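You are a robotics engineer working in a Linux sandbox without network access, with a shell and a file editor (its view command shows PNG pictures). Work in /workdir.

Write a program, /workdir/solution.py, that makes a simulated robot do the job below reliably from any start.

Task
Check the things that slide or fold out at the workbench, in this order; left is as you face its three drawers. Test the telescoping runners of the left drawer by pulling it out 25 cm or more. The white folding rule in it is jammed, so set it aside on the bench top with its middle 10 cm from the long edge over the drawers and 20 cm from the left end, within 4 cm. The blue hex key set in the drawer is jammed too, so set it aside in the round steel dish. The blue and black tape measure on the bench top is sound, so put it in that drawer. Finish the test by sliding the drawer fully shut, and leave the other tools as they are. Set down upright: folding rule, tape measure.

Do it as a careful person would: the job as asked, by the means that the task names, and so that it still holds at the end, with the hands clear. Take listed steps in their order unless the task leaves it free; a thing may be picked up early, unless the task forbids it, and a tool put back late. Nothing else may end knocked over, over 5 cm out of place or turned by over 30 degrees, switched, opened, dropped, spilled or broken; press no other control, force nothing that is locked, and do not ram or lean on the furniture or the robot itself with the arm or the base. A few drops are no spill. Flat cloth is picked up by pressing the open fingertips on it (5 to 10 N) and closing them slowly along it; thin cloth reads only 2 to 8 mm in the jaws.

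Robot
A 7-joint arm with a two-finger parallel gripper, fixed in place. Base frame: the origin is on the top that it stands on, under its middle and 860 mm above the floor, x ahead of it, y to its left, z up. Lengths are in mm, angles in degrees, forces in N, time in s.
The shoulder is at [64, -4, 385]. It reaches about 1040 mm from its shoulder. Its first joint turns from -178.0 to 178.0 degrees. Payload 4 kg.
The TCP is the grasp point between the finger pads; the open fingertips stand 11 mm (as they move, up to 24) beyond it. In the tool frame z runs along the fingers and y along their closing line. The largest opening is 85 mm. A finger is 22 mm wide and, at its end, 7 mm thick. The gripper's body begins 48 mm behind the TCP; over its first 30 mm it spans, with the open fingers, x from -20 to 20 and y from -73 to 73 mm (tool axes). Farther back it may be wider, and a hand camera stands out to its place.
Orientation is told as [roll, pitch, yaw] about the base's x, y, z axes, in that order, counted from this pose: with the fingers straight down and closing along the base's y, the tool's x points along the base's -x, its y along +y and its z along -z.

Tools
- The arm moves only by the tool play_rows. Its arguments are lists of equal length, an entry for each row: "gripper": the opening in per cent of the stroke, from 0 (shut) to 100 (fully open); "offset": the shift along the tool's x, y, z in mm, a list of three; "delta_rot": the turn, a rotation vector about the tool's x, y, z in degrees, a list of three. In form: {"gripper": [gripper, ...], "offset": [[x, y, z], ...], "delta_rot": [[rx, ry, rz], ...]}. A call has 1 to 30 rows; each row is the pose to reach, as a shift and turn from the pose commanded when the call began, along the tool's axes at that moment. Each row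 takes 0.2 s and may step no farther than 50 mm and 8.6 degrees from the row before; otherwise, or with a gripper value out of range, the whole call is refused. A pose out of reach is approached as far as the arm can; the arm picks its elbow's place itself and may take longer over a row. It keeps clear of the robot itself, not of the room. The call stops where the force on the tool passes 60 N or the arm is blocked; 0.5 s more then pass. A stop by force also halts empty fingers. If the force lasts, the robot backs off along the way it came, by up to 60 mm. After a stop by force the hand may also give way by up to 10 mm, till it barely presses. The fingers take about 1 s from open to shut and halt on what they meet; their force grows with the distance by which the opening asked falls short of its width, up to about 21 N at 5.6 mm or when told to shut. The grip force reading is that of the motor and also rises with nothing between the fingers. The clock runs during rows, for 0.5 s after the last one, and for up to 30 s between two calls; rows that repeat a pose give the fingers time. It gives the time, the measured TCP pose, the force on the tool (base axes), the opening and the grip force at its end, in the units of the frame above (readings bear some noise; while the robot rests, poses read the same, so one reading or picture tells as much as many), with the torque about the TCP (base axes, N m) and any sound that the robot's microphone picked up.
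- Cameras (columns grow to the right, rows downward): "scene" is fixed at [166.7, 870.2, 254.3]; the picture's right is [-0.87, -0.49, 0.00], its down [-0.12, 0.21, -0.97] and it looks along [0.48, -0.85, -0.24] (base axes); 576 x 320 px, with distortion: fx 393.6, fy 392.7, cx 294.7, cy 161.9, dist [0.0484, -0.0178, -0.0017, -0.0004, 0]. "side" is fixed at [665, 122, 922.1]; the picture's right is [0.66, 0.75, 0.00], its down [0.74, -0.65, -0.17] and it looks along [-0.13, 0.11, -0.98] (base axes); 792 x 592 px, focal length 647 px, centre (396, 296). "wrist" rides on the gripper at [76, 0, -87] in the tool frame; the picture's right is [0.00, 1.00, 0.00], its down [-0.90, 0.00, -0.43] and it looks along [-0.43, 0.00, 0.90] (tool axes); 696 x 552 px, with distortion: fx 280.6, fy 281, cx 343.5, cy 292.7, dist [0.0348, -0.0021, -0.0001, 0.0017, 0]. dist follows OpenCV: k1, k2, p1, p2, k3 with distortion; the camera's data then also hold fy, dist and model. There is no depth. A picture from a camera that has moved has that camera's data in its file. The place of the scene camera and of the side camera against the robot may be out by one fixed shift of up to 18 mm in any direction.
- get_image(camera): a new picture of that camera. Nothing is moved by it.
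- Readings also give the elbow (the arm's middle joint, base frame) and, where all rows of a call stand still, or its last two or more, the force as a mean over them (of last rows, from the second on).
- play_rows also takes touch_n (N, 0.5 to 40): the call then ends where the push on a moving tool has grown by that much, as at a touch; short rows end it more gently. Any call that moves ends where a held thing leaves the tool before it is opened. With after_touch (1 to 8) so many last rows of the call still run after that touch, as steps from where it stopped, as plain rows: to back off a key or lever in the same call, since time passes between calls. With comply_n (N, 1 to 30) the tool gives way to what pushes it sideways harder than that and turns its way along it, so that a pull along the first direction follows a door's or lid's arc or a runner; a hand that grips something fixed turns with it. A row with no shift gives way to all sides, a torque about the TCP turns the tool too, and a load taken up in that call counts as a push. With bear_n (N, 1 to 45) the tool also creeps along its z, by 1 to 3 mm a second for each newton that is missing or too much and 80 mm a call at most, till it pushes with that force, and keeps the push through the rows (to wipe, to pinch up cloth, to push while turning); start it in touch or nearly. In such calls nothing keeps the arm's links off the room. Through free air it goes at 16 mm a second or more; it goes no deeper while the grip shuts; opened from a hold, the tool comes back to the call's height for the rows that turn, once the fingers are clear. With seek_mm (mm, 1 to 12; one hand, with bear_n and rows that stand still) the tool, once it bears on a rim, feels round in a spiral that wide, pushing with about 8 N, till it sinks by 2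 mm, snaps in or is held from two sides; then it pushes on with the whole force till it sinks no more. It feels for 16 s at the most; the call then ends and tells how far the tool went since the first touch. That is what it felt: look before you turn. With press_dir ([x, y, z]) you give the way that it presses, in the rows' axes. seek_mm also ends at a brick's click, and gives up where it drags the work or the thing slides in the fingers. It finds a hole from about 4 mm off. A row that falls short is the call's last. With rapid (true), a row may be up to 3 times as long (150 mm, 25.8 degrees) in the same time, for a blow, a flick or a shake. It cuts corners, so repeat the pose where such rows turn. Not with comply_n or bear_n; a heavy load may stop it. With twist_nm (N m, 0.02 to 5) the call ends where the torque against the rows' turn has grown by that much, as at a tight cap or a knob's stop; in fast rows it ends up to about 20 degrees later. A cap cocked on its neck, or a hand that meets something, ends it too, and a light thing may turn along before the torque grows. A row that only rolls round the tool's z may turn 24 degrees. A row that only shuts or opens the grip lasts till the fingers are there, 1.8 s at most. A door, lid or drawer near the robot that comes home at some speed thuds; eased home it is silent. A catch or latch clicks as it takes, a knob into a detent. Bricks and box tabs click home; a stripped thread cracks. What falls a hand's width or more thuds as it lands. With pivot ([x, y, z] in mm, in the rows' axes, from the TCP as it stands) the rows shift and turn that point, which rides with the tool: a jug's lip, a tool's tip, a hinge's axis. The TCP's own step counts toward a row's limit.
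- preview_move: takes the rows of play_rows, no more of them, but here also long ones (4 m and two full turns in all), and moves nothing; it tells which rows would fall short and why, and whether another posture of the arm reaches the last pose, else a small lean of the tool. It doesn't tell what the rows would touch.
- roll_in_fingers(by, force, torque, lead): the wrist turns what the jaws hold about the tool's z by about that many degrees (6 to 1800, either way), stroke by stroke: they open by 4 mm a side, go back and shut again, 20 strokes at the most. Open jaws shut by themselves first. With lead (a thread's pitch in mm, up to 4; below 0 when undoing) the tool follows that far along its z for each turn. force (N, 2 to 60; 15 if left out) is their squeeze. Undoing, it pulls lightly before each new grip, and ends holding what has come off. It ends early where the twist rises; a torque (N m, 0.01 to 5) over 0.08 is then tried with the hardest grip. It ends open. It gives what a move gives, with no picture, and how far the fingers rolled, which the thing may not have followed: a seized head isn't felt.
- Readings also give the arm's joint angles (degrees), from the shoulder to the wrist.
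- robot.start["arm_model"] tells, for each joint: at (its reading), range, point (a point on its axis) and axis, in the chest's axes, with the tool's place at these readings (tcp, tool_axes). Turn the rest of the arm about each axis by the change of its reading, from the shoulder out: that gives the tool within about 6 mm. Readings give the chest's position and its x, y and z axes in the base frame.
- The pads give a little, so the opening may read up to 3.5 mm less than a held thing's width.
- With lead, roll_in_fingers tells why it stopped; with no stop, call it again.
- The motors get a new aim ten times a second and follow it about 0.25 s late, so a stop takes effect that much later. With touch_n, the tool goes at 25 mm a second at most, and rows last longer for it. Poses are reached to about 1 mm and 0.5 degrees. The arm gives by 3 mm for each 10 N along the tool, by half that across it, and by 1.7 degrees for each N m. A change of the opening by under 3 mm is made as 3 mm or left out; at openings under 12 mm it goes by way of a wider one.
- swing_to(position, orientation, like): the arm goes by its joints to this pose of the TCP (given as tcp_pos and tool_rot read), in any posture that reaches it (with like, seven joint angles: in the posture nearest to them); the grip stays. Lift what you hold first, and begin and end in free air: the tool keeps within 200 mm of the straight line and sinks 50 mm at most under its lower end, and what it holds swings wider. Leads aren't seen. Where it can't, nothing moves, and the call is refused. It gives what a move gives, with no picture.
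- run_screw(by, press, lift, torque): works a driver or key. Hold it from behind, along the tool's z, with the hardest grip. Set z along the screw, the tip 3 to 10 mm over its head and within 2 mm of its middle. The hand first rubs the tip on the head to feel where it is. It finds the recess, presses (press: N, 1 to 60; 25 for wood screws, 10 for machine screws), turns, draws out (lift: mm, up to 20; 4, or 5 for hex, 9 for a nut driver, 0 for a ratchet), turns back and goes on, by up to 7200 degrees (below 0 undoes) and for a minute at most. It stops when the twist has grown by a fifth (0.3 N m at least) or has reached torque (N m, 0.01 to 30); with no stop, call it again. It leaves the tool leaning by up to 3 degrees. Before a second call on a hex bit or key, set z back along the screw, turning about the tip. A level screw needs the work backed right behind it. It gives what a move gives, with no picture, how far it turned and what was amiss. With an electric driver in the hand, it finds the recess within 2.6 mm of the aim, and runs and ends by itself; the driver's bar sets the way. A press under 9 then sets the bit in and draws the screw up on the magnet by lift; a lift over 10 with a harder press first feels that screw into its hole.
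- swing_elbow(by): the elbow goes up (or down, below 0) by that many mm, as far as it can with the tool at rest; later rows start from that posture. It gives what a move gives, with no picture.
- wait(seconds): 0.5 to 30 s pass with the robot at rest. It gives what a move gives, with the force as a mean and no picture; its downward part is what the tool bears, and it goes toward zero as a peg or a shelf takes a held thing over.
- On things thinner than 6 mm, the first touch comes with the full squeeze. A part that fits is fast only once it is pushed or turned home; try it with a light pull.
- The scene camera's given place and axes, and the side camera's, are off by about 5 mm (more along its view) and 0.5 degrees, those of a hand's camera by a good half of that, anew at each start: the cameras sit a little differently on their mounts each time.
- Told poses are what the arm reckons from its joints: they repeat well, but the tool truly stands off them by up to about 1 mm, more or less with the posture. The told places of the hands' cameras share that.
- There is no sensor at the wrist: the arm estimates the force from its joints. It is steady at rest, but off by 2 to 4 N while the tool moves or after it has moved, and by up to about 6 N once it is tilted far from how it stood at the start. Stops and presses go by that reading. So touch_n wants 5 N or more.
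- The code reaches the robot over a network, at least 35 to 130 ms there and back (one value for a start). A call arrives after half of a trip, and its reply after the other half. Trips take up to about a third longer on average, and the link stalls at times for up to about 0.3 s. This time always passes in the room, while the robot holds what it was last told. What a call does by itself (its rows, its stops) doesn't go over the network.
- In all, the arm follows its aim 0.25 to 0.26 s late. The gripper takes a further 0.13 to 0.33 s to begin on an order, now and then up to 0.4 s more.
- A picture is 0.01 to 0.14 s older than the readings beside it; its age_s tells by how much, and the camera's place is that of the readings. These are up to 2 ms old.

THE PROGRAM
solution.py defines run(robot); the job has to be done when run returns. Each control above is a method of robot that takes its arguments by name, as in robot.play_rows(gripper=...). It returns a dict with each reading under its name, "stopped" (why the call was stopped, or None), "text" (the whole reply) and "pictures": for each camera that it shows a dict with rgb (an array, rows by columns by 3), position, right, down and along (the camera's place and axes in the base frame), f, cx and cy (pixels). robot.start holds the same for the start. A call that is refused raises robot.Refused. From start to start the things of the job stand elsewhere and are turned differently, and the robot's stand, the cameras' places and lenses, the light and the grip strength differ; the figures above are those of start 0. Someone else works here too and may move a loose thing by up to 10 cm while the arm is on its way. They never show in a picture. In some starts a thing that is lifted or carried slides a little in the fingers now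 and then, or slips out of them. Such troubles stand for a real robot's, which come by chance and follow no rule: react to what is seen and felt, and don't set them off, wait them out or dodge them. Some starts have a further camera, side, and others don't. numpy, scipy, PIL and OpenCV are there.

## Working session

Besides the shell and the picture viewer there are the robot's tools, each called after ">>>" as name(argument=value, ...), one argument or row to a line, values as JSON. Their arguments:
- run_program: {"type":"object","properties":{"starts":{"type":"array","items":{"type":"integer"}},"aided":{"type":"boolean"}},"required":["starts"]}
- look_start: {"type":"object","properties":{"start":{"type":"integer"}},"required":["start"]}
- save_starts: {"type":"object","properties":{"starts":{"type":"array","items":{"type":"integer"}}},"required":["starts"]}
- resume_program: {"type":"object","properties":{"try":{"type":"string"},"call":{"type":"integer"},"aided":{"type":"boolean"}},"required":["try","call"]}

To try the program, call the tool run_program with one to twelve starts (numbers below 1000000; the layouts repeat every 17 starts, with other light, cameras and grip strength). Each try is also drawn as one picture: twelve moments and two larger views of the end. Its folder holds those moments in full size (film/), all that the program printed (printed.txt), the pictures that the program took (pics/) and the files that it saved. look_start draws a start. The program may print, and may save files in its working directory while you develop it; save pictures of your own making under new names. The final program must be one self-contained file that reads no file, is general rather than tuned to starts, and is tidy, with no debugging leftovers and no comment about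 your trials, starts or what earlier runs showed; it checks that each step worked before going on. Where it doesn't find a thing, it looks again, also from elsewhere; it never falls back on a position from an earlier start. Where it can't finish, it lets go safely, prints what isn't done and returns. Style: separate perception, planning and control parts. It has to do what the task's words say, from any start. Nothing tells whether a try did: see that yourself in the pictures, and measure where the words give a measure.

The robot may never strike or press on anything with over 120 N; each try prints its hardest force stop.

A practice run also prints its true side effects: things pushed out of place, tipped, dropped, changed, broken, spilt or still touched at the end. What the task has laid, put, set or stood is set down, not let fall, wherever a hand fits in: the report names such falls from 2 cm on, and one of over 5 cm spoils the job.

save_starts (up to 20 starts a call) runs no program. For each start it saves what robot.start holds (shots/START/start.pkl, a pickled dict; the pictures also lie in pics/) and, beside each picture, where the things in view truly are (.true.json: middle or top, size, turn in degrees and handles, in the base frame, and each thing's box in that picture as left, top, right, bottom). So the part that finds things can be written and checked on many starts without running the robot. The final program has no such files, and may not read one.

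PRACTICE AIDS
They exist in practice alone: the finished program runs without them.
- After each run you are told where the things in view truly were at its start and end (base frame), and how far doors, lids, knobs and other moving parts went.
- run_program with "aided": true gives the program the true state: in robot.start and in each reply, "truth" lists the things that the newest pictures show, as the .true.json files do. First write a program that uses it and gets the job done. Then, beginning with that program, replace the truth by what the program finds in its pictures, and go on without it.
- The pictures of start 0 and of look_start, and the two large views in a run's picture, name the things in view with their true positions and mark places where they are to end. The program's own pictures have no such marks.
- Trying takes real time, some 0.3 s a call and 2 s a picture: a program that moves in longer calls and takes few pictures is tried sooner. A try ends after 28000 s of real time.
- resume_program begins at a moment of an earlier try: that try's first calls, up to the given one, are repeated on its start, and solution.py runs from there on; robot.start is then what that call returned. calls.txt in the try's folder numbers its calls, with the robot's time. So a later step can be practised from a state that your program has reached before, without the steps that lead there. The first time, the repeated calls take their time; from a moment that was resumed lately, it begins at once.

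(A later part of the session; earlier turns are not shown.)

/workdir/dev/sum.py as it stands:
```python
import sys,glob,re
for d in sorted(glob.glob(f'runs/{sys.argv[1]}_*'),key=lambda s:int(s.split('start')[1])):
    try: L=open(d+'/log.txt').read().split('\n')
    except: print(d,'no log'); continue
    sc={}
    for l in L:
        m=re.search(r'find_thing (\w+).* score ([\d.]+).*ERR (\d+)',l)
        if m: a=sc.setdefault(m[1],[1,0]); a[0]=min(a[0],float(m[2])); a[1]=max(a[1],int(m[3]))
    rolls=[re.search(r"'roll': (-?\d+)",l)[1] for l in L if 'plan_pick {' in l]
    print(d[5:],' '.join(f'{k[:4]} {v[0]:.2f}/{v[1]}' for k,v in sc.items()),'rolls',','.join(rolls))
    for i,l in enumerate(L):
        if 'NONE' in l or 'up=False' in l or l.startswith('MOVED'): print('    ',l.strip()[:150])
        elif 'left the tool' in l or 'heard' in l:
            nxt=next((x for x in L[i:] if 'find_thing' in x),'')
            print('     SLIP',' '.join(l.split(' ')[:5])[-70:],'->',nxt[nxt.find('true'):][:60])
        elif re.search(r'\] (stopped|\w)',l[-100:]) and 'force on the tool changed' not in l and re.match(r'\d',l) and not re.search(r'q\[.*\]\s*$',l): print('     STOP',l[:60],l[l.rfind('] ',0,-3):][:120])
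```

```bash
cd /workdir; python3 dev/sum.py 009 | cut -c1-170; cat > dev/lg.sh <<'EOF'
#!/bin/bash
# lg.sh run pattern after
grep -m1 -A"$3" -- "$2" runs/$1/log.txt | sed -E -e 's/q\[[^]]*\]//' -e 's/, /,/g' -e 's/np.float64//g' -e 's/^([0-9.]+) [^ ]*>([a-z_]+>[a-z_]+) /\1 \2 /' -e 's/^(PIC v[0-9]+).*/\1/' -e 's/: the force on the tool changed.*/ TOUCH/' | cut -c1-150
EOF
chmod +x dev/lg.sh; dev/lg.sh 009_start27 "plan_goal (\[-4[0-9.]*, 1" 22; grep -h find_clutter runs/009_*/log.txt | cut -c1-200 | grep -v "\[\]"
```

```text
009_start21 stee 0.84/4 tape 0.72/7 fold 0.85/3 hex 0.75/4 rolls -4,0,0
     SLIP 182.5 shut_drawer>slide_drawer>feel [603.4, 170.3, -105.7] -> 
009_start22 stee 0.86/5 tape 0.84/5 fold 0.86/3 hex 0.83/5 rolls -6,0,0
009_start23 stee 0.86/2 tape 0.81/6 fold 0.86/3 hex 0.81/3 rolls -4,0,0
009_start24 stee 0.67/11 tape 0.85/8 fold 0.75/6 hex 0.81/6 rolls -4,0,0
     SLIP 200.4 shut_drawer>slide_drawer>feel [603.7, 171.0, -105.1] -> 
009_start25 stee 0.78/3 tape 0.83/2 fold 0.83/4 hex 0.80/3 rolls -4,0,0
     SLIP 193.8 shut_drawer>slide_drawer>feel [601.7, 172.3, -103.8] -> 
009_start26 stee 0.85/2 tape 0.86/2 fold 0.87/2 hex 0.77/3 rolls -4,0,0
009_start27 stee 0.86/3 tape 0.73/2 fold 0.87/7 hex 0.84/5 rolls -2,0,0
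     SLIP 216.4 shut_drawer>slide_drawer>feel [599.3, 169.1, -106.0] -> 
009_start28 stee 0.67/2 tape 0.81/4 fold 0.79/5 hex 0.81/3 rolls -4,0,0
     SLIP 197.1 shut_drawer>slide_drawer>feel [600.1, 167.7, -107.9] -> 
009_start29 stee 0.73/4 tape 0.86/2 fold 0.79/2 hex 0.81/4 rolls -6,0,0
     SLIP 190.4 shut_drawer>slide_drawer>feel [601.7, 169.2, -106.3] -> 
009_start30 stee 0.82/4 tape 0.72/5 fold 0.86/4 hex 0.76/9 rolls -4,0,0,0,0,0,0,0,0,0
     SLIP 81.8 set_rule_aside>bring>carry>move [694.0, 338.2, -6.8] -> true ([698.0, 321.0, -152.0], -178.0, 90) ERR 2 [1.9s]
     find_thing folding rule on drawer up=False [700.0, 322.0, -152.0] yaw 2 score 0.90 true ([698.0, 321.0, -152.0], -178.0, 90) ERR 2 [1.9s]
     find_thing folding rule on drawer up=False [700.0, 322.0, -152.0] yaw 2 score 0.97 true ([698.0, 321.0, -152.0], -178.0, 90) ERR 2 [0.9s]
     find_thing folding rule on drawer up=False [702.0, 321.0, -152.0] yaw 2 score 0.96 true ([698.0, 321.0, -152.0], -178.0, 90) ERR 4 [0.8s]
     find_thing folding rule on bench up=False [776.0, 42.0, 8.0] yaw 0 score 0.96 true ([774.0, 41.0, 9.0], -180.0, 90) ERR 2 [0.4s]
     find_thing folding rule on bench up=False [776.0, 41.0, 8.0] yaw -0 score 0.97 true ([774.0, 41.0, 9.0], -180.0, 90) ERR 2 [0.4s]
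     find_thing folding rule on bench up=False [773.0, 42.0, 8.0] yaw 0 score 0.97 true ([771.0, 41.0, 9.0], -180.0, 90) ERR 2 [0.6s]
     find_thing folding rule on bench up=False [773.0, 42.0, 8.0] yaw 0 score 0.96 true ([771.0, 41.0, 9.0], -180.0, 90) ERR 2 [0.7s]
     MOVED folding rule [771.0, 41.0, 9.0] -> [762.0, -8.0, 8.0] -180.0 90
     MOVED folding rule [764.0, 4.0, 9.0] -> [762.0, -15.0, 9.0] 175.0 90
     find_thing folding rule on bench up=False [765.0, -14.0, 8.0] yaw -5 score 0.97 true ([762.0, -15.0, 9.0], 175.0, 90) ERR 3 [0.5s]
     find_thing folding rule on bench up=False [764.0, -14.0, 8.0] yaw -4 score 0.96 true ([762.0, -15.0, 9.0], 175.0, 90) ERR 2 [0.7s]
     find_thing folding rule on bench up=False [765.0, -14.0, 8.0] yaw -5 score 0.97 true ([762.0, -15.0, 9.0], 175.0, 90) ERR 3 [0.8s]
     find_thing folding rule on bench up=False [774.0, 42.0, 8.0] yaw 0 score 0.96 true ([772.0, 41.0, 9.0], -180.0, 90) ERR 2 [0.5s]
     find_thing folding rule on bench up=False [776.0, 42.0, 8.0] yaw -0 score 0.97 true ([772.0, 41.0, 9.0], -180.0, 90) ERR 4 [0.7s]
     find_thing folding rule on bench up=False [775.0, 42.0, 8.0] yaw 0 score 0.95 true ([773.0, 41.0, 9.0], -180.0, 90) ERR 2 [0.5s]
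     find_thing folding rule on bench up=False [776.0, 41.0, 8.0] yaw 0 score 0.96 true ([773.0, 41.0, 9.0], -180.0, 90) ERR 3 [0.6s]
     find_thing folding rule on bench up=False [775.0, 41.0, 8.0] yaw 0 score 0.96 true ([773.0, 40.0, 9.0], -180.0, 90) ERR 2 [0.6s]
     find_thing folding rule on bench up=False [775.0, 41.0, 8.0] yaw -0 score 0.97 true ([773.0, 40.0, 9.0], -180.0, 90) ERR 3 [0.6s]
009_start31 stee 0.80/3 tape 0.83/3 fold 0.86/2 hex 0.80/2 rolls -4,0,0
     SLIP 201.2 shut_drawer>slide_drawer>feel [550.8, 170.8, -104.9] -> 
009_start32 stee 0.65/3 tape 0.74/3 fold 0.82/4 hex 0.92/3 rolls -4,0
     find_thing steel dish NONE true ([520.0, 0.0, 21.0], 180.0, 0) [0.0s]
     find_thing steel dish NONE true ([520.0, 0.0, 21.0], 180.0, 0) [0.0s]
     find_thing steel dish NONE true ([520.0, 0.0, 21.0], 180.0, 0) [0.1s]
     find_thing steel dish NONE true ([520.0, 0.0, 21.0], 180.0, 0) [0.0s]
     find_thing steel dish NONE true ([520.0, 0.0, 21.0], 180.0, 0) [0.1s]
     find_thing steel dish NONE true ([520.0, 0.0, 21.0], 180.0, 0) [0.1s]
     SLIP 179.8 shut_drawer>slide_drawer>feel [600.2, 169.5, -106.3] -> 
  plan_goal ([-409.0,154.0,-158.0],0) [0.4s]
142.5 carry>move [679.6,-81.9,95.5] [-0.3,15.3,178.6] F[0.7,-2.7,-3.4] op 32.1   
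146.6 carry>move [558.0,288.3,93.5] [0.2,14.9,-179.9] F[0.9,-1.1,-3.7] op 32.1   
149.4 set_down>move [558.9,289.6,-97.3] [0.0,15.3,-179.5] F[1.9,-2.1,-2.1] op 32.1   
150.6 set_down>feel [558.7,289.3,-95.4] [0.1,15.2,-179.5] F[1.9,-1.6,-4.0] op 32.1  stopped in row 3 TOUCH
151.7 set_down>feel [558.9,289.4,-95.4] [0.1,15.2,-179.5] F[1.8,-1.0,-4.4] op 32.1  stopped in row 3 TOUCH
153.0 set_down>feel [559.0,289.7,-95.3] [0.1,15.2,-179.8] F[1.3,-2.1,-4.5] op 32.1  stopped in row 4 TOUCH
  plan_goal ([-309.0,174.0,-158.0],0) [0.4s]
154.8 carry>move [558.4,288.2,-35.4] [0.1,15.2,-179.8] F[0.1,-2.9,-2.5] op 32.1   
156.5 carry>move [659.0,308.7,-35.3] [-0.3,14.9,-179.9] F[2.1,-0.5,-3.4] op 32.1   
157.8 set_down>move [659.0,310.3,-95.3] [0.2,15.0,-179.8] F[0.4,-2.1,1.5] op 32.1   
158.9 set_down>feel [658.0,309.9,-95.4] [0.3,14.9,-179.8] F[-0.5,-1.7,-1.8] op 32.1  stopped in row 3 TOUCH
160.2 set_down>feel [658.2,310.1,-95.4] [0.3,14.9,-179.8] F[1.4,-1.2,-2.0] op 32.1  stopped in row 3 TOUCH
161.4 set_down>feel [658.2,310.1,-95.4] [0.2,15.0,-179.8] F[1.5,-0.9,-2.2] op 32.1  stopped in row 3 TOUCH
  plan_goal ([-229.0,174.0,-158.0],0) [0.5s]
163.3 carry>move [657.3,309.6,-36.2] [0.3,14.9,-179.8] F[2.3,-1.7,-2.1] op 32.1   
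164.6 carry>move [739.2,308.9,-34.6] [-0.2,15.1,-180.0] F[1.0,-1.0,-5.9] op 32.1   
166.0 set_down>move [739.2,310.5,-95.6] [-0.1,15.1,-179.9] F[1.9,-1.9,0.2] op 32.1   
167.2 set_down>feel [738.3,309.9,-95.9] [0.0,15.0,-179.9] F[0.5,-2.6,-1.6] op 32.1  stopped in row 4 TOUCH
168.6 set_down>feel [738.2,309.9,-95.9] [-0.1,15.0,-180.0] F[1.3,-1.4,-3.5] op 32.1  stopped in row 4 TOUCH
169.9 set_down>feel [738.4,309.9,-95.9] [-0.1,15.0,-179.9] F[-0.9,-2.9,-2.5] op 32.1  stopped in row 4 TOUCH
  plan_goal ([-389.0,94.0,-158.0],90) [0.5s]
171.7 carry>move [738.8,309.9,-31.4] [-0.1,15.1,-180.0] F[0.1,-2.3,-3.1] op 32.1   
  find_clutter [([-249.0, 86.0, -149.0], [57.0, 174.0, 20.0])] [0.0s]
  find_clutter [([-245.0, 85.0, -150.0], [63.0, 177.0, 20.0])] [0.0s]
  find_clutter [([-248.0, 83.0, -150.0], [60.0, 177.0, 20.0])] [0.0s]
  find_clutter [([-251.0, 84.0, -147.0], [60.0, 174.0, 20.0])] [0.0s]
  find_clutter [([-247.0, 89.0, -146.0], [60.0, 174.0, 20.0])] [0.0s]
  find_clutter [([-248.0, 82.0, -150.0], [63.0, 177.0, 20.0])] [0.0s]
  find_clutter [([-247.0, 79.0, -148.0], [60.0, 174.0, 20.0])] [0.0s]
  find_clutter [([-245.0, 87.0, -151.0], [60.0, 174.0, 20.0])] [0.0s]
  find_clutter [([-249.0, 83.0, -149.0], [60.0, 174.0, 20.0])] [0.0s]
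  find_clutter [([-247.0, 77.0, -150.0], [177.0, 54.0, 20.0])] [0.0s]
  find_clutter [([-247.0, 83.0, -148.0], [60.0, 177.0, 20.0])] [0.0s]
  find_clutter [([-248.0, 80.0, -149.0], [60.0, 177.0, 20.0])] [0.0s]
```

```bash
cd /workdir && cat src/0_head.py src/1_view.py src/2_bench.py
```

```text
"""Test the left drawer of the workbench and sort the folding rule, hex key set and tape measure.

The file has four parts: perception, planning, control, and the job that uses them.
Lengths are in mm, angles in degrees.  Once the bench is found, all places are told in its frame:
the origin is the front left corner of the top, x runs along the front edge towards the left end,
y points out the way the drawers open, and z is up.
"""
from copy import copy
from dataclasses import dataclass, field, replace
from itertools import product

import cv2
import numpy as np
from scipy.spatial.transform import Rotation

X, Y, Z = np.eye(3)

RULE, KEYS, TAPE, DISH = 'folding rule', 'hex key set', 'tape measure', 'steel dish'
BENCH, DRAWER = 'bench', 'drawer'
HANDLE_LENGTH = 120


def turn(axis, degrees):
    """Rotation matrix about a unit axis."""
    return Rotation.from_rotvec(np.asarray(axis) * degrees, degrees=True).as_matrix()


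def half_turn(degrees):
    """The same direction of a line, between -90 and 90."""
    return (degrees + 90) % 180 - 90


@dataclass(eq=False)
class Box:
    """An upright box, turned by yaw about its vertical axis, or the cylinder within it."""
    centre: np.ndarray
    size: np.ndarray
    yaw: float = 0.0
    round: bool = False

    @classmethod
    def between(cls, low, high):
        low, high = np.array(low, float), np.array(high, float)
        return cls((low + high) / 2, high - low)

    def grown(self, margin):
        return replace(self, size=self.size + 2 * margin)

    def points(self, counts=(2, 2, 2)):
        """A grid of points that spans it."""
        unit = np.array(list(product(*(np.linspace(-0.5, 0.5, n) for n in counts))))
        if self.round:
            unit = np.array([turn(Z, angle) @ [0.5, 0, z] for angle in range(0, 360, 20) for z in (-0.5, 0.5)])
        return (unit * self.size) @ turn(Z, self.yaw).T + self.centre

    def local(self, points):
        return (points - self.centre) @ turn(Z, self.yaw)

    def distance(self, points):
        """Distance of each point from the surface; below zero inside."""
        local = np.abs(self.local(points))
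        if self.round:
            local = local * Z + np.linalg.norm(local[..., :2], axis=-1, keepdims=True) * X
        over = local - self.size / 2
        return np.linalg.norm(np.maximum(over, 0), axis=-1) + np.minimum(over.max(axis=-1), 0)

    def hides(self, eye, points):
        """Whether the box stands between the eye and each point."""
        start = self.local(eye)
        way = self.local(points) - start + 1e-9
        near, far = (-self.size / 2 - start) / way, (self.size / 2 - start) / way
        enter, leave = np.minimum(near, far).max(axis=-1), np.maximum(near, far).min(axis=-1)
        return (enter < leave) & (enter < 1) & (leave > 0)


@dataclass
class Frame:
    """An upright frame, given by its origin and yaw in the robot's base frame."""
    origin: np.ndarray = field(default_factory=lambda: np.zeros(3))
    yaw: float = 0.0

    @property
    def axes(self):
        return turn(Z, self.yaw)

    def from_base(self, point):
        return (np.asarray(point, float) - self.origin) @ self.axes

    def to_base(self, point):
        return self.axes @ point + self.origin


@dataclass(eq=False)
class Pose:
    """The grasp point and, as columns, the tool's axes."""
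    tcp: np.ndarray
    tool: np.ndarray

    def world(self, points):
        return points @ self.tool.T + self.tcp

    def shifted(self, shift):
        return Pose(self.tcp + shift, self.tool)

    def back(self, distance):
        return self.shifted(-distance * self.tool[:, 2])

    def at_height(self, z):
        return self.shifted(Z * (z - self.tcp[2]))

    def way_to(self, other):
        """Shift and rotation vector to another pose, along this pose's tool axes."""
        spin = Rotation.from_matrix(self.tool.T @ other.tool).as_rotvec(degrees=True)
        return self.tool.T @ (other.tcp - self.tcp), spin

    def path_to(self, other, count):
        shift, spin = self.way_to(other)
        return [Pose(self.world(shift * share), self.tool @ turn(spin, share)) for share in np.linspace(0, 1, count)]


def finger_links(opening):
    """The links of one finger as (start, end, radius, half breadth), in the tool's y-z plane."""
    half = opening / 2
    angle = np.arccos((half - 5.7) / 57.5) - np.arctan2(44, 37)
    sin, cos = np.sin(angle), np.cos(angle)
    reach = 37 * sin + 44 * cos - 44
    knuckle = (30.6 + 31.5 * cos + 4.1 * sin, -83.5 + 31.5 * sin - 4.1 * cos)
    heel, joint = (half + 25.5, reach - 40), (half + 7.5, reach - 33.5)
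    return [((half + 3.5, reach + 7.5), (half + 3.5, reach - 23), 3.5, 11),
            ((half + 8, reach - 8), (half + 12, reach - 26), 4, 11),
            (joint, heel, 7, 13.5), (heel, knuckle, 7, 13.5), (knuckle, (30.6, -83.5), 7, 13.5),
            (joint, (13.2, -77.5), 6, 19.5)]


# ---------------------------------------------------------------------------------------------
# Perception
# ---------------------------------------------------------------------------------------------

def hand_parts(opening):
    """The corners of the palm and of each finger link, in the tool frame."""
    parts = [list(product((-37, 37), (-42, 42), (-62, -85)))]
    for (start, end, radius, breadth), side in product(finger_links(opening), (1, -1)):
        pad = (-radius - 1, radius + 1)
        parts.append([(x, side * (y + dy), z + dz) for (y, z), x, dy, dz
                      in product((start, end), (-breadth - 1, breadth + 1), pad, pad)])
    return [np.array(part) for part in parts]


class View:
    """A picture of the wrist camera, with the colour measures that tell tools from wood."""

    def __init__(self, picture, frame, pose, opening):
        self.eye = frame.from_base(picture['position'])
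        self.axes = np.array([picture[k] for k in ('right', 'down', 'along')]) @ frame.axes
        self.focal = np.array([picture['f'], picture.get('fy', picture['f'])])
        self.middle = np.array([picture['cx'], picture['cy']])
        self.dist = picture.get('dist', [0] * 5)
        red, green, blue = cv2.split(cv2.GaussianBlur(np.float32(picture['rgb']), (0, 0), 0.8))
        self.warm = (red - blue) / (red + blue + 12)
        self.ruddy = (red - green) / (red + green + 12)
        self.cool = -self.warm
        self.white = 0.15 * np.log(np.minimum(red, blue) + 12) - self.warm
        self.clear = np.ones_like(self.warm)
        for corners in hand_parts(opening):
            self._cover(pose.world(corners))
        self.clear = cv2.erode(self.clear, np.ones((7, 7)))

    def _cover(self, corners):
        outline = np.int32(np.clip(self.pixels(corners, distort=False), -4000, 4000))
        cv2.fillConvexPoly(self.clear, cv2.convexHull(outline), 0)

    def without(self, bodies):
        """The same view with the outlines of these bodies (each a set of points) left out."""
        view = copy(self)
        view.clear = self.clear.copy()
        for points in bodies:
            if np.all((points - self.eye) @ self.axes[2] > 0):
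                view._cover(points)
        return view

    def pixels(self, points, distort=True):
        seen = (points - self.eye) @ self.axes.T
        flat = seen[..., :2] / np.maximum(seen[..., 2:], 1)
        if distort:
            k1, k2, p1, p2, k3 = self.dist
            x, y = np.moveaxis(np.clip(flat, -2, 2), -1, 0)
            r2 = x * x + y * y
            gain = 1 + r2 * (k1 + r2 * (k2 + r2 * k3))
            flat = np.stack([x * gain + 2 * p1 * x * y + p2 * (r2 + 2 * x * x),
                             y * gain + 2 * p2 * x * y + p1 * (r2 + 2 * y * y)], axis=-1)
        return flat * self.focal + self.middle

    def sample(self, layer, points, blockers=()):
        """Values of a layer at a 2-D array of points; NaN where the point is not in sight."""
        where = np.float32(self.pixels(points))
        values, clear = (cv2.remap(image, where, None, cv2.INTER_LINEAR) for image in (layer, self.clear))
        hidden = clear < 0.99
        for box in blockers:
            hidden |= box.hides(self.eye, points)
        values[hidden] = np.nan
        return values


def mean_seen(values, axis=None, share=0.3, default=0.0):
    """Mean of the values in sight, or the default where fewer than that share are."""
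    seen = np.isfinite(values)
    mean = np.where(seen, values, 0).sum(axis) / np.maximum(seen.sum(axis), 1)
    return np.where(seen.mean(axis) >= share, mean, default)


def median_seen(image):
    """Median of each layer of an image over the points in sight."""
    values = image.reshape(image.shape[0] * image.shape[1], -1)
    values = values[np.isfinite(values[:, 0])]
    return np.median(values, axis=0) if len(values) else np.float32(np.nan)


def edge_scores(views, origin, along, outward, spans, offsets):
    """How well each line on the bench plane parts warm wood (inside) from the floor in all views."""
    points = origin + spans[:, None, None] * along + offsets[None, :, None] * outward
    steps = []
    for view in views:
        warm = view.sample(view.warm, points)
        for depth in (4, 24):
            mean = cv2.blur(np.nan_to_num(warm), (depth, 1))
            mean[cv2.dilate(np.uint8(np.isnan(warm)), np.ones((1, depth))) > 0] = np.nan
            step = np.full_like(mean, np.nan)
            step[:, depth // 2:-depth // 2] = mean[:, :-depth] - mean[:, depth:]
            steps.append(step)
    agreed = mean_seen(np.clip(np.min(steps, axis=0), -0.1, 0.1), axis=0, share=0.25)
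    sharp = sum(mean_seen(np.clip(step, -0.2, 0.2), axis=0, share=0.25) for step in steps[::2])
    return agreed, sharp


def outer_edge(views, origin, yaws, spans, offsets):
    """Yaw and offset of the outermost line that all views agree on, or None."""
    scores = [edge_scores(views, origin, turn(Z, yaw) @ X, turn(Z, yaw) @ Y, spans, offsets) for yaw in yaws]
    agreed, sharp = np.moveaxis(np.array(scores), 1, 0)
    rows, columns = np.nonzero(agreed > max(0.02, 0.6 * agreed.max()))
    if not len(rows):
        return None
    outer = offsets[columns] > offsets[columns].max() - 20
    best = np.argmax(np.where(outer, sharp[rows, columns], -1))
    return yaws[rows[best]], offsets[columns[best]] - 0.5


def find_bench(views):
    """The frame of the bench, from views taken at different places above it; None if not seen."""
    below = np.mean([view.eye for view in views], axis=0) * [1, 1, 0]
    spans = np.arange(-250, 300, 8.0)
    front = outer_edge(views, below, np.arange(-12, 12.1, 0.5), spans, np.arange(-100, 320.0))
    if front is None:
        return None
    below = below + turn(Z, front[0]) @ Y * front[1]
    front = outer_edge(views, below, front[0] + np.arange(-1, 1.01, 0.1), spans, np.arange(-40, 40.0))
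    if front is None:
        return None
    yaw = front[0]
    below = below + turn(Z, yaw) @ Y * front[1]
    end = outer_edge(views, below, [yaw - 90], np.arange(10, 250, 4.0), np.arange(-100, 650.0))
    if end is None:
        return None
    return Frame(below + turn(Z, yaw) @ X * end[1], yaw)


def bar_scores(views, xs, ys, zs):
    """For each place, how much a steel bar along x there stands out from the wood, per view."""
    points = np.stack(np.broadcast_arrays(xs[None, None, :], ys[:, None, None], zs[None, :, None]), axis=-1)
    points = points.reshape(-1, len(xs), 3)
    scores = []
    for view in views:
        across = np.cross(X, points[:, :1] - view.eye)
        across /= np.linalg.norm(across, axis=-1, keepdims=True)
        left, *bar, right = (view.sample(view.warm, points + across * side) for side in (-9, -2.5, 0, 2.5, 9))
        scores.append(np.minimum(left, right) - np.mean(bar, axis=0))
    return np.nan_to_num(np.clip(scores, -0.3, 0.3)).reshape(len(views), len(ys), len(zs), len(xs))


def find_handle(views):
    """The middle of the bar handle nearest to the left end of the bench; None if not seen."""
    xs, ys, zs = np.arange(-760, -60, 5.0), np.arange(0, 60, 2.0), np.arange(-220, -60, 2.0)
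    scores = bar_scores(views, xs, ys, zs)
    span = int(HANDLE_LENGTH / 5)
    score = np.min([cv2.blur(s.reshape(-1, len(xs)), (span, 1)).reshape(s.shape) for s in scores], axis=0)
    if score.max() < 0.03:
        return None
    good = np.argwhere(score > 0.7 * score.max())
    good = good[xs[good[:, 2]] > xs[good[:, 2]].max() - HANDLE_LENGTH]
    j, k, i = good[np.argmax(score[tuple(good.T)])]
    xs, ys, zs = xs[i] + np.arange(-100, 100.0), ys[j] + np.arange(-8, 8, 0.5), zs[k] + np.arange(-8, 8, 0.5)
    scores = bar_scores(views, xs, ys, zs).sum(axis=0)
    score = cv2.blur(scores.reshape(-1, len(xs)), (HANDLE_LENGTH, 1)).reshape(scores.shape)
    weight = np.maximum(score - 0.9 * score.max(), 0)
    j, k, i = (np.tensordot(weight, np.indices(weight.shape), axes=([0, 1, 2], [1, 2, 3])) / weight.sum())
    return np.array([xs[0] + i, ys[0] + j / 2, zs[0] + k / 2])
```

```bash
cd /workdir && cat src/3_things.py src/4_plan.py
```

```text
@dataclass(eq=False)
class Shape:
    """One way that a thing can lie, with the outline by which it is recognised.

    rim has four sides of points, each with: x, y, outward normal x, y, upper and lower height.
    """
    name: str
    upright: bool
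    size: np.ndarray
    rim: np.ndarray
    yaw_step: float


def bar_shape(name, upright, size, rounding=0.0, taper=0.0, end_share=0.6):
    """A long shape; its ends may be rounded in side view and tapered in top view."""
    length, width, height = size
    along = np.linspace(-1, 1, 12) * (length / 2 - 5)
    drop = rounding - np.sqrt(rounding ** 2 - np.maximum(np.abs(along) - length / 2 + rounding, 0) ** 2)
    flank = width / 2 - taper * (along / along[-1]) ** 4
    across = np.repeat([-1, 1], 6) * end_share * width / 2
    sides = [(along, side * flank, 0, side, height - drop, drop / 2) for side in (1, -1)]
    sides += [(side * length / 2, across, side, 0, height - rounding, rounding) for side in (1, -1)]
    rim = np.array([np.stack(np.broadcast_arrays(*side), axis=-1) for side in sides])
    return Shape(name, upright, np.array(size, float), rim, 900 / length)


def round_shape(name, upright, diameter, height):
    angles = np.radians(np.array([[90], [270], [0], [180]]) + np.linspace(-41, 41, 12))
    cos, sin = np.cos(angles), np.sin(angles)
    rim = np.broadcast_arrays(diameter / 2 * cos, diameter / 2 * sin, cos, sin, height, height / 4)
    return Shape(name, upright, np.array([diameter, diameter, height], float), np.stack(rim, axis=-1), 180)


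SHAPES = {
    RULE: [bar_shape(RULE, True, (235, 17, 34)), bar_shape(RULE, False, (235, 34, 17))],
    KEYS: [bar_shape(KEYS, True, (105, 37, 28), rounding=14, end_share=0.86),
           bar_shape(KEYS, False, (105, 29, 36), end_share=0.3)],
    TAPE: [bar_shape(TAPE, True, (68, 37, 66), rounding=30, taper=2.5), round_shape(TAPE, False, 68, 32)],
    DISH: [round_shape(DISH, True, 150, 42)],
}
# The colour measures in which each thing stands out from wood, and by about how much.
CUES = {RULE: {'white': 0.15, 'cool': 0.05}, KEYS: {'cool': 0.15}, TAPE: {'cool': 0.07}, DISH: {'cool': 0.08}}
BLUE_THINGS = (KEYS, TAPE)


@dataclass(eq=False)
class Surface:
    """A level area that things stand on, with whatever may hide parts of it."""
    name: str
    low: np.ndarray
    high: np.ndarray
    z: float
    blockers: tuple = ()

    @property
    def middle(self):
        return np.append((self.low + self.high) / 2, self.z)

    def around(self, point, radius):
        """The part within that distance of a point, or the nearest part."""
        middle = np.clip(point[:2], self.low, self.high)
        return replace(self, low=np.maximum(self.low, middle - radius), high=np.minimum(self.high, middle + radius))

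    def grid(self, step, lift=0.0, margin=0.0):
        xs, ys = (np.arange(a - margin, b + margin + 1e-6, step) for a, b in zip(self.low, self.high))
        return np.stack(np.broadcast_arrays(xs[:, None], ys[None, :], self.z + lift), axis=-1)


@dataclass(eq=False)
class Thing:
    shape: Shape
    foot: np.ndarray
    yaw: float
    on: str
    score: float = 1.0

    @property
    def box(self):
        return Box(self.foot + Z * self.shape.size[2] / 2, self.shape.size, self.yaw, self.shape.yaw_step == 180)

    def matches(self, other):
        """Whether another sighting shows it lying in the same place and way."""
        return (other is not None and other.shape is self.shape and np.linalg.norm(other.foot - self.foot) < 10
                and abs(half_turn(other.yaw - self.yaw)) < 8)


class OutlineMatcher:
    """Fits one shape to a view, which is first redrawn as seen from straight above."""

    def __init__(self, view, shape, surface):
        self.view, self.shape, self.surface = view, shape, surface
        self.eye, self.eye_height = complex(*view.eye[:2]), view.eye[2] - surface.z
        self.level = 0.8 * shape.size[2]
        points = surface.grid(1, self.level, margin=shape.size[0] / 2 + 50)
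        self.corner = complex(*points[0, 0, :2])
        cues = np.dstack([getattr(view, cue) / scale for cue, scale in CUES[shape.name].items()])
        ground = view.sample(cues, surface.grid(8, margin=25), surface.blockers)
        self.sharp = np.clip(view.sample(cues, points, surface.blockers) - median_seen(ground), 0, 2.5)
        self.broad = cv2.dilate(np.nan_to_num(self.sharp), np.ones((5, 5))) + self.sharp * 0

    def _cues(self, image, places, height):
        seen = self.eye + (places - self.eye) * (self.eye_height - self.level) / (self.eye_height - height)
        seen -= self.corner
        values = cv2.remap(image, np.float32(seen.imag), np.float32(seen.real), cv2.INTER_LINEAR,
                           borderValue=(np.nan,) * 4)
        return values.reshape(*places.shape, -1)

    def _scores(self, image, poses, gap, every=1):
        """How clearly the outline shows at each pose (x, y, yaw): 1 at best, 0 for no edge."""
        x, y, nx, ny, upper, lower = self.shape.rim[:, every // 2::every].reshape(-1, 6).T
        spin = np.exp(1j * np.radians(poses[:, 2:]))
        rim, normal = poses[:, :1] + 1j * poses[:, 1:2] + spin * (x + 1j * y), spin * (nx + 1j * ny)
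        flank_shows = ((self.eye - rim) * normal.conj()).real > 0
        inner = self._cues(image, rim - normal * min(gap, 3), upper)
        outer = self._cues(image, rim + normal * gap, np.where(flank_shows, lower, upper))
        edges = np.tanh((inner - outer).min(axis=-1)).reshape(len(poses), 4, -1)
        return mean_seen(edges, axis=2, default=0.2) @ [0.35, 0.35, 0.15, 0.15]

    def _blueness(self, foot, yaw):
        """From 0 for a thing with no blue on it to 1 for one with a clearly blue part."""
        top = Surface('', -self.shape.size[:2] / 2, self.shape.size[:2] / 2, self.level).grid(2)
        cool = np.nan_to_num(self.view.sample(self.view.cool, top @ turn(Z, yaw).T + foot))
        return np.clip((np.percentile(cool, 96) - 0.08) / 0.1, 0, 1)

    def best(self):
        """The place on the surface where the shape fits best."""
        spots = self.surface.grid(4)[..., :2].reshape(-1, 2)
        poses = [np.c_[spots, np.full(len(spots), yaw)] for yaw in np.arange(0, 180, self.shape.yaw_step)]
        scores = np.concatenate([self._scores(self.broad, some, gap=8, every=4) for some in poses])
        poses, fits = np.concatenate(poses), []
        nudges = np.array(list(product((0, -1, 1, -2, 2), repeat=3))) * [1, 1, self.shape.yaw_step % 180 / 6]
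        for _ in range(5):
            pose = poses[np.argmax(scores)]
            scores[np.linalg.norm(poses[:, :2] - pose[:2], axis=1) < 25] = -1
            for step, gap in ((3, 5), (1.5, 3), (0.7, 2.5), (0.35, 2.5)):
                trial = self._scores(self.sharp, pose + nudges * step, gap)
                pose = pose + nudges[np.argmax(trial)] * step
            foot, yaw = np.append(pose[:2], self.surface.z), half_turn(pose[2])
            score = trial.max() * (self._blueness(foot, yaw) if self.shape.name in BLUE_THINGS else 1)
            fits.append(Thing(self.shape, foot, yaw, self.surface.name, score))
        return max(fits, key=lambda thing: thing.score)


def find_thing(view, name, surfaces):
    """The named thing as it lies on one of the surfaces; None if it is not clearly seen."""
    surfaces = [surface for surface in surfaces if view.eye[2] > surface.z + 90
                and np.isfinite(view.sample(view.cool, surface.grid(10), surface.blockers)).any()]
    fits = [OutlineMatcher(view, shape, surface).best() for surface in surfaces for shape in SHAPES[name]]
    best = max(fits, key=lambda thing: thing.score, default=None)
    return best if best and best.score > (0.5 if best.on == DISH else 0.6) else None


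def find_clutter(view, surface):
    """Low boxes around whatever else of steel or strong colour lies on the surface."""
    step = 3
    points = surface.grid(step, lift=10)
    colours = view.sample(np.dstack([view.cool, view.ruddy]), points, surface.blockers)
    odd = np.uint8((np.nan_to_num(colours - median_seen(colours)) > [0.18, 0.08]).any(axis=-1))
    odd = cv2.morphologyEx(cv2.morphologyEx(odd, cv2.MORPH_OPEN, np.ones((2, 2))), cv2.MORPH_CLOSE, np.ones((5, 5)))
    boxes = []
    for outline in cv2.findContours(odd, cv2.RETR_EXTERNAL, cv2.CHAIN_APPROX_SIMPLE)[0]:
        middle, size, yaw = cv2.minAreaRect(np.float32(outline[..., ::-1]) * step)
        if cv2.contourArea(outline) * step ** 2 > 150:
            boxes.append(Box(points[0, 0] + [*middle, 0], np.array([size[0] + 6, size[1] + 6, 20]), yaw))
    return boxes


# ---------------------------------------------------------------------------------------------
# Planning
# ---------------------------------------------------------------------------------------------

CAMERA = np.array([76.0, 0, -87])
SHOULDER = np.array([60.0, 0, 385])
WRIST_BEHIND_TCP, WRIST_REACH = 310, 715
FULLY_OPEN = 85.0
RULE_GOAL = np.array([-200.0, -100, 0])
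DISH_FLOOR = 14


def hand(roll=0.0, pitch=0.0, yaw=0.0):
    """Tool axes with the fingers down and the camera towards +x, then leant and turned.

    Roll leans the hand towards +y and pitch towards -x.  At a pitch of 25 the camera looks straight down.
    """
    return turn(Z, yaw) @ turn(X, -roll) @ turn(Y, -pitch) @ np.diag([1.0, -1, -1])


def hand_spheres(opening):
    """Spheres (x, y, z, radius) in the tool frame that fill the fingers, the wrist and the camera."""
    spheres = [(0, 0, -z, 46) for z in range(110, 330, 30)]
    spheres += [(x, y, -82, 19) for x, y in product((-18, 18), (-22, 22))]
    spheres += [(70, y, -105, 26) for y in (-20, 20)]
    for (start, end, radius, breadth), side in product(finger_links(opening), (1, -1)):
        for (y, z), x in product(np.linspace(start, end, 4), (radius - breadth, breadth - radius)):
            spheres.append((x, side * y, z, radius))
    return np.array(spheres)


def clearance(spheres, poses, obstacles):
    """The least gap between the spheres, carried through the poses, and the obstacles."""
    centres = np.array([pose.world(spheres[:, :3]) for pose in poses])
    return min((box.distance(centres) - spheres[:, 3]).min() for box in obstacles)


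@dataclass
class Drawer:
    """The drawer's build, told from the middle of its handle."""
    shut_handle: np.ndarray
    travel: float = 0.0
    FRONT_THICKNESS = 18
    HANDLE_THICKNESS = 10

    @property
    def handle(self):
        return self.shut_handle + Y * self.travel

    def walls(self):
        spans = [((-217, -57, -60), (217, -39, 58)), ((-217, -380, -60), (-203, -57, 56)),
                 ((203, -380, -60), (217, -57, 56))]
        return [Box.between(self.handle + low, self.handle + high) for low, high in spans]

    def floor(self):
        low, high = self.handle + [-192, -355, -52], self.handle + [192, -65, -52]
        return Surface(DRAWER, low[:2], high[:2], low[2], (BENCH_TOP, *self.walls()))

    def by_handle(self, travel):
        """The grip on the handle, slanted so that the hand clears the bench's edge and the drawer's front."""
        roll = np.interp(travel, (0, 130), (47, 40))
        return Pose(self.shut_handle + [-28, travel, 0], hand(roll, 45)).back(3)

    def by_front(self, travel):
        """The grip on the upper edge of the front, for where the handle is too far out to reach."""
        return Pose(self.shut_handle + [-110, travel - 48, 58], hand(0, 15))


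BENCH_TOP = Box.between((-1500, -750, -46), (0, 0, 0))


class Scene:
    """What is known of the workplace, and what the hand can do in it."""

    def __init__(self, frame):
        self.shoulder = frame.from_base(SHOULDER)
        self.drawer = None
        self.things = {}
        self.clutter = {}

    def surfaces(self, name):
        """Where the named thing may be lying."""
        found = {BENCH: Surface(BENCH, np.array([-720.0, -350]), np.array([-10.0, -10]), 0.0)}
        if name != DISH and self.drawer and self.drawer.travel > 200:
            found[DRAWER] = self.drawer.floor()
        if name == KEYS and DISH in self.things:
            middle = self.things[DISH].foot[:2]
            found[DISH] = Surface(DISH, middle - 20, middle + 20, DISH_FLOOR)
        return found

    def obstacles(self, *but):
        parts = {name: [thing.box] for name, thing in self.things.items()}
        parts.update({BENCH: [BENCH_TOP], 'walls': self.drawer.walls() if self.drawer else [],
                      'clutter': [box for boxes in self.clutter.values() for box in boxes]})
        return [box for name, boxes in parts.items() if name not in but for box in boxes]

    def in_reach(self, pose):
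        return np.linalg.norm(pose.back(WRIST_BEHIND_TCP).tcp - self.shoulder) < WRIST_REACH

    def viewpoint(self, point, height, yaw=0.0):
        """A free pose from which the camera looks down on the point from about that height."""
        tcp = point + Z * height + turn(Z, yaw) @ (-25 * X - hand(0, 25) @ CAMERA)
        for lift, pitch in product(range(0, 200, 20), (25, 35, 45)):
            pose = Pose(tcp + Z * lift, hand(0, pitch, yaw))
            if self.in_reach(pose) and clearance(hand_spheres(FULLY_OPEN), [pose], self.obstacles()) > 25:
                break
        return pose

    def lookouts(self, surfaces):
        """Viewpoints over the surfaces: first one for the whole of each, then closer ones."""
        surfaces = [surface for surface in surfaces if surface.name != DISH]
        poses = [self.viewpoint(surface.middle, 360) for surface in surfaces]
        for surface, (x, y) in product(surfaces, ((-1, 1), (-1, -1), (1, -1), (1, 1))):
            poses.append(self.viewpoint(surface.middle + np.append(surface.high - surface.low, 0) * [x, y, 0] / 4, 300))
        return poses

    def route(self, spheres, start, goal, obstacles, gap=15):
        """Up, across and down between two poses, no higher than needed to keep the gap."""
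        lowest = max(start.tcp[2], goal.tcp[2])
        for z in np.arange(lowest, max(lowest, 200) + 1, 5):
            up, over = start.at_height(z), goal.at_height(z)
            if clearance(spheres, up.path_to(over, 25), obstacles) >= gap:
                break
        return [up, over, goal]


@dataclass(eq=False)
class Grasp:
    """A way to hold a thing across its width.  shape is how it lies once the hand is level."""
    shape: Shape
    pitch: float
    along: float
    above: float
    opening: float

    @property
    def width(self):
        return self.shape.size[1]

    def pose(self, centre, yaw, roll=0.0):
        offset = turn(Z, yaw) @ turn(X, -roll) @ [self.along, 0, self.above]
        return Pose(centre + offset, hand(roll, self.pitch, yaw))

    def standing(self, foot, yaw):
        return self.pose(foot + Z * self.shape.size[2] / 2, yaw)

    def load(self):
        """Points of the held thing, in the tool frame."""
        pose = self.pose(np.zeros(3), 0)
        return (Box(np.zeros(3), self.shape.size).points((13, 2, 2)) - pose.tcp) @ pose.tool

    def spheres(self, opening=None):
        """The hand together with the held thing."""
        load = self.load()
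        return np.vstack([hand_spheres(opening or self.width), np.c_[load, np.zeros(len(load))]])


@dataclass(eq=False)
class Pick:
    thing: Thing
    grasp: Grasp
    yaw: float
    roll: float

    @property
    def pose(self):
        return self.grasp.pose(self.thing.box.centre, self.yaw, self.roll)


def pick_options(thing):
    """Ways to take a thing from above, the plainest first."""
    shape, options = thing.shape, []
    rolls = (0, 2, -2, 4, -4, 6, -6, 9, -9, 12, -12, 16, -16, 20, -20, 25, -25, 30, -30, 35, -35)
    yaws = [thing.yaw] + [yaw for yaw in (thing.yaw - 180, thing.yaw + 180) if abs(yaw) < 120]
    if thing.box.round:
        yaws = [0, 45, -45, 90]
    tips = hand_spheres(shape.size[1])
    for roll, pitch in product(rolls, (15, 5, 25, -5, 35, 45)):
        depth = -(tips[:, :3] @ hand(roll, pitch)[2] - tips[:, 3]).min()
        above = (max(depth + 7, 0.63 * shape.size[2]) - shape.size[2] / 2) / np.cos(np.radians(roll))
        for yaw, share, spare in product(yaws, (0, 0.15, -0.15), (28, 16)):
            grasp = Grasp(shape, pitch, share * shape.size[0], above, min(shape.size[1] + spare, FULLY_OPEN))
            cost = abs(roll) + abs(pitch - 15) / 5 + abs(yaw) / 30 + 50 * abs(share) + (28 - spare) / 2
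            options.append((cost, Pick(thing, grasp, yaw, roll)))
    return [pick for _, pick in sorted(options, key=lambda option: option[0])]


def plan_pick(scene, options):
    """The first option that the arm reaches and that leaves room for the hand; None if there is none."""
    for least in (4, 1):
        for pick in options:
            pose, thing = pick.pose, pick.thing
            obstacles = scene.obstacles(thing.shape.name, *([DISH] if thing.on == DISH else []))
            approach = [pose.back(distance) for distance in (0, 15, 30, 50, 75, 100, 140)]
            if (scene.in_reach(pose) and scene.in_reach(approach[-1])
                    and clearance(hand_spheres(pick.grasp.opening), approach, obstacles) >= least):
                return pick
    return None


def plan_levelling(scene, pick):
    """Poses that lift the thing just off its support and level it where it has room to rise."""
    thing, grasp = pick.thing, pick.grasp
    obstacles, spheres = scene.obstacles(thing.on), grasp.spheres()
    lifted = pick.pose.shifted(6 * Z)
    shifts = sorted(product(range(-64, 65, 8), repeat=2), key=np.linalg.norm)
    for rise, shift in product((8, 40, 80, 120), shifts):
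        level = grasp.standing(thing.foot + [*shift, rise], pick.yaw)
        if (clearance(spheres, [level.shifted(Z * z) for z in range(0, 200, 20)], obstacles) >= 6
                and clearance(spheres, lifted.at_height(level.tcp[2]).path_to(level, 5), obstacles) >= 0):
            return [lifted, level] if rise == 8 else [lifted.at_height(level.tcp[2]), level]
    return [lifted.shifted(150 * Z), grasp.standing(thing.foot + 156 * Z, pick.yaw)]


def plan_spot(scene, grasp, on, spots, ideal, room):
    """Of the (foot, yaw) spots, the one nearest the ideal place with up to that much room; None if none is free."""
    obstacles, spheres = scene.obstacles(on), grasp.spheres(grasp.opening)
    best, least_cost = None, np.inf
    for foot, yaw in spots:
        pose = grasp.standing(foot, yaw)
        gap = clearance(spheres, [pose.shifted(Z * z) for z in range(0, 200, 40)], obstacles)
        cost = 0.2 * np.linalg.norm(foot - ideal) + 0.1 * abs(yaw) - min(gap, room)
        if gap > 3 and cost < least_cost and scene.in_reach(pose):
            best, least_cost = Thing(grasp.shape, foot, yaw, on), cost
    return best


def plan_goal(scene, grasp):
    """Where and how the held thing is to stand in the end; None if there is no room."""
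    name = grasp.shape.name
    if name == RULE:
        shifts = [shift for shift in product(range(-24, 25, 8), repeat=2) if np.linalg.norm(shift) < 26]
        spots = [(RULE_GOAL + [*shift, 0], yaw) for shift, yaw in product(shifts, (0, 15, -15, 30, -30, 45, -45))]
        return plan_spot(scene, grasp, BENCH, spots, RULE_GOAL, room=15)
    if name == KEYS:
        return Thing(grasp.shape, scene.things[DISH].foot + Z * DISH_FLOOR, 0, DISH)
    floor = scene.drawer.floor()
    spots = list(product(floor.grid(20).reshape(-1, 3), (0, 90)))
    return plan_spot(scene, grasp, DRAWER, spots, floor.middle, room=45)


def at_goal(thing):
    name = thing.shape.name
    if name == RULE:
        return thing.shape.upright and np.linalg.norm(thing.foot - RULE_GOAL) < 32
    return thing.on == DISH if name == KEYS else thing.shape.upright and thing.on == DRAWER
```

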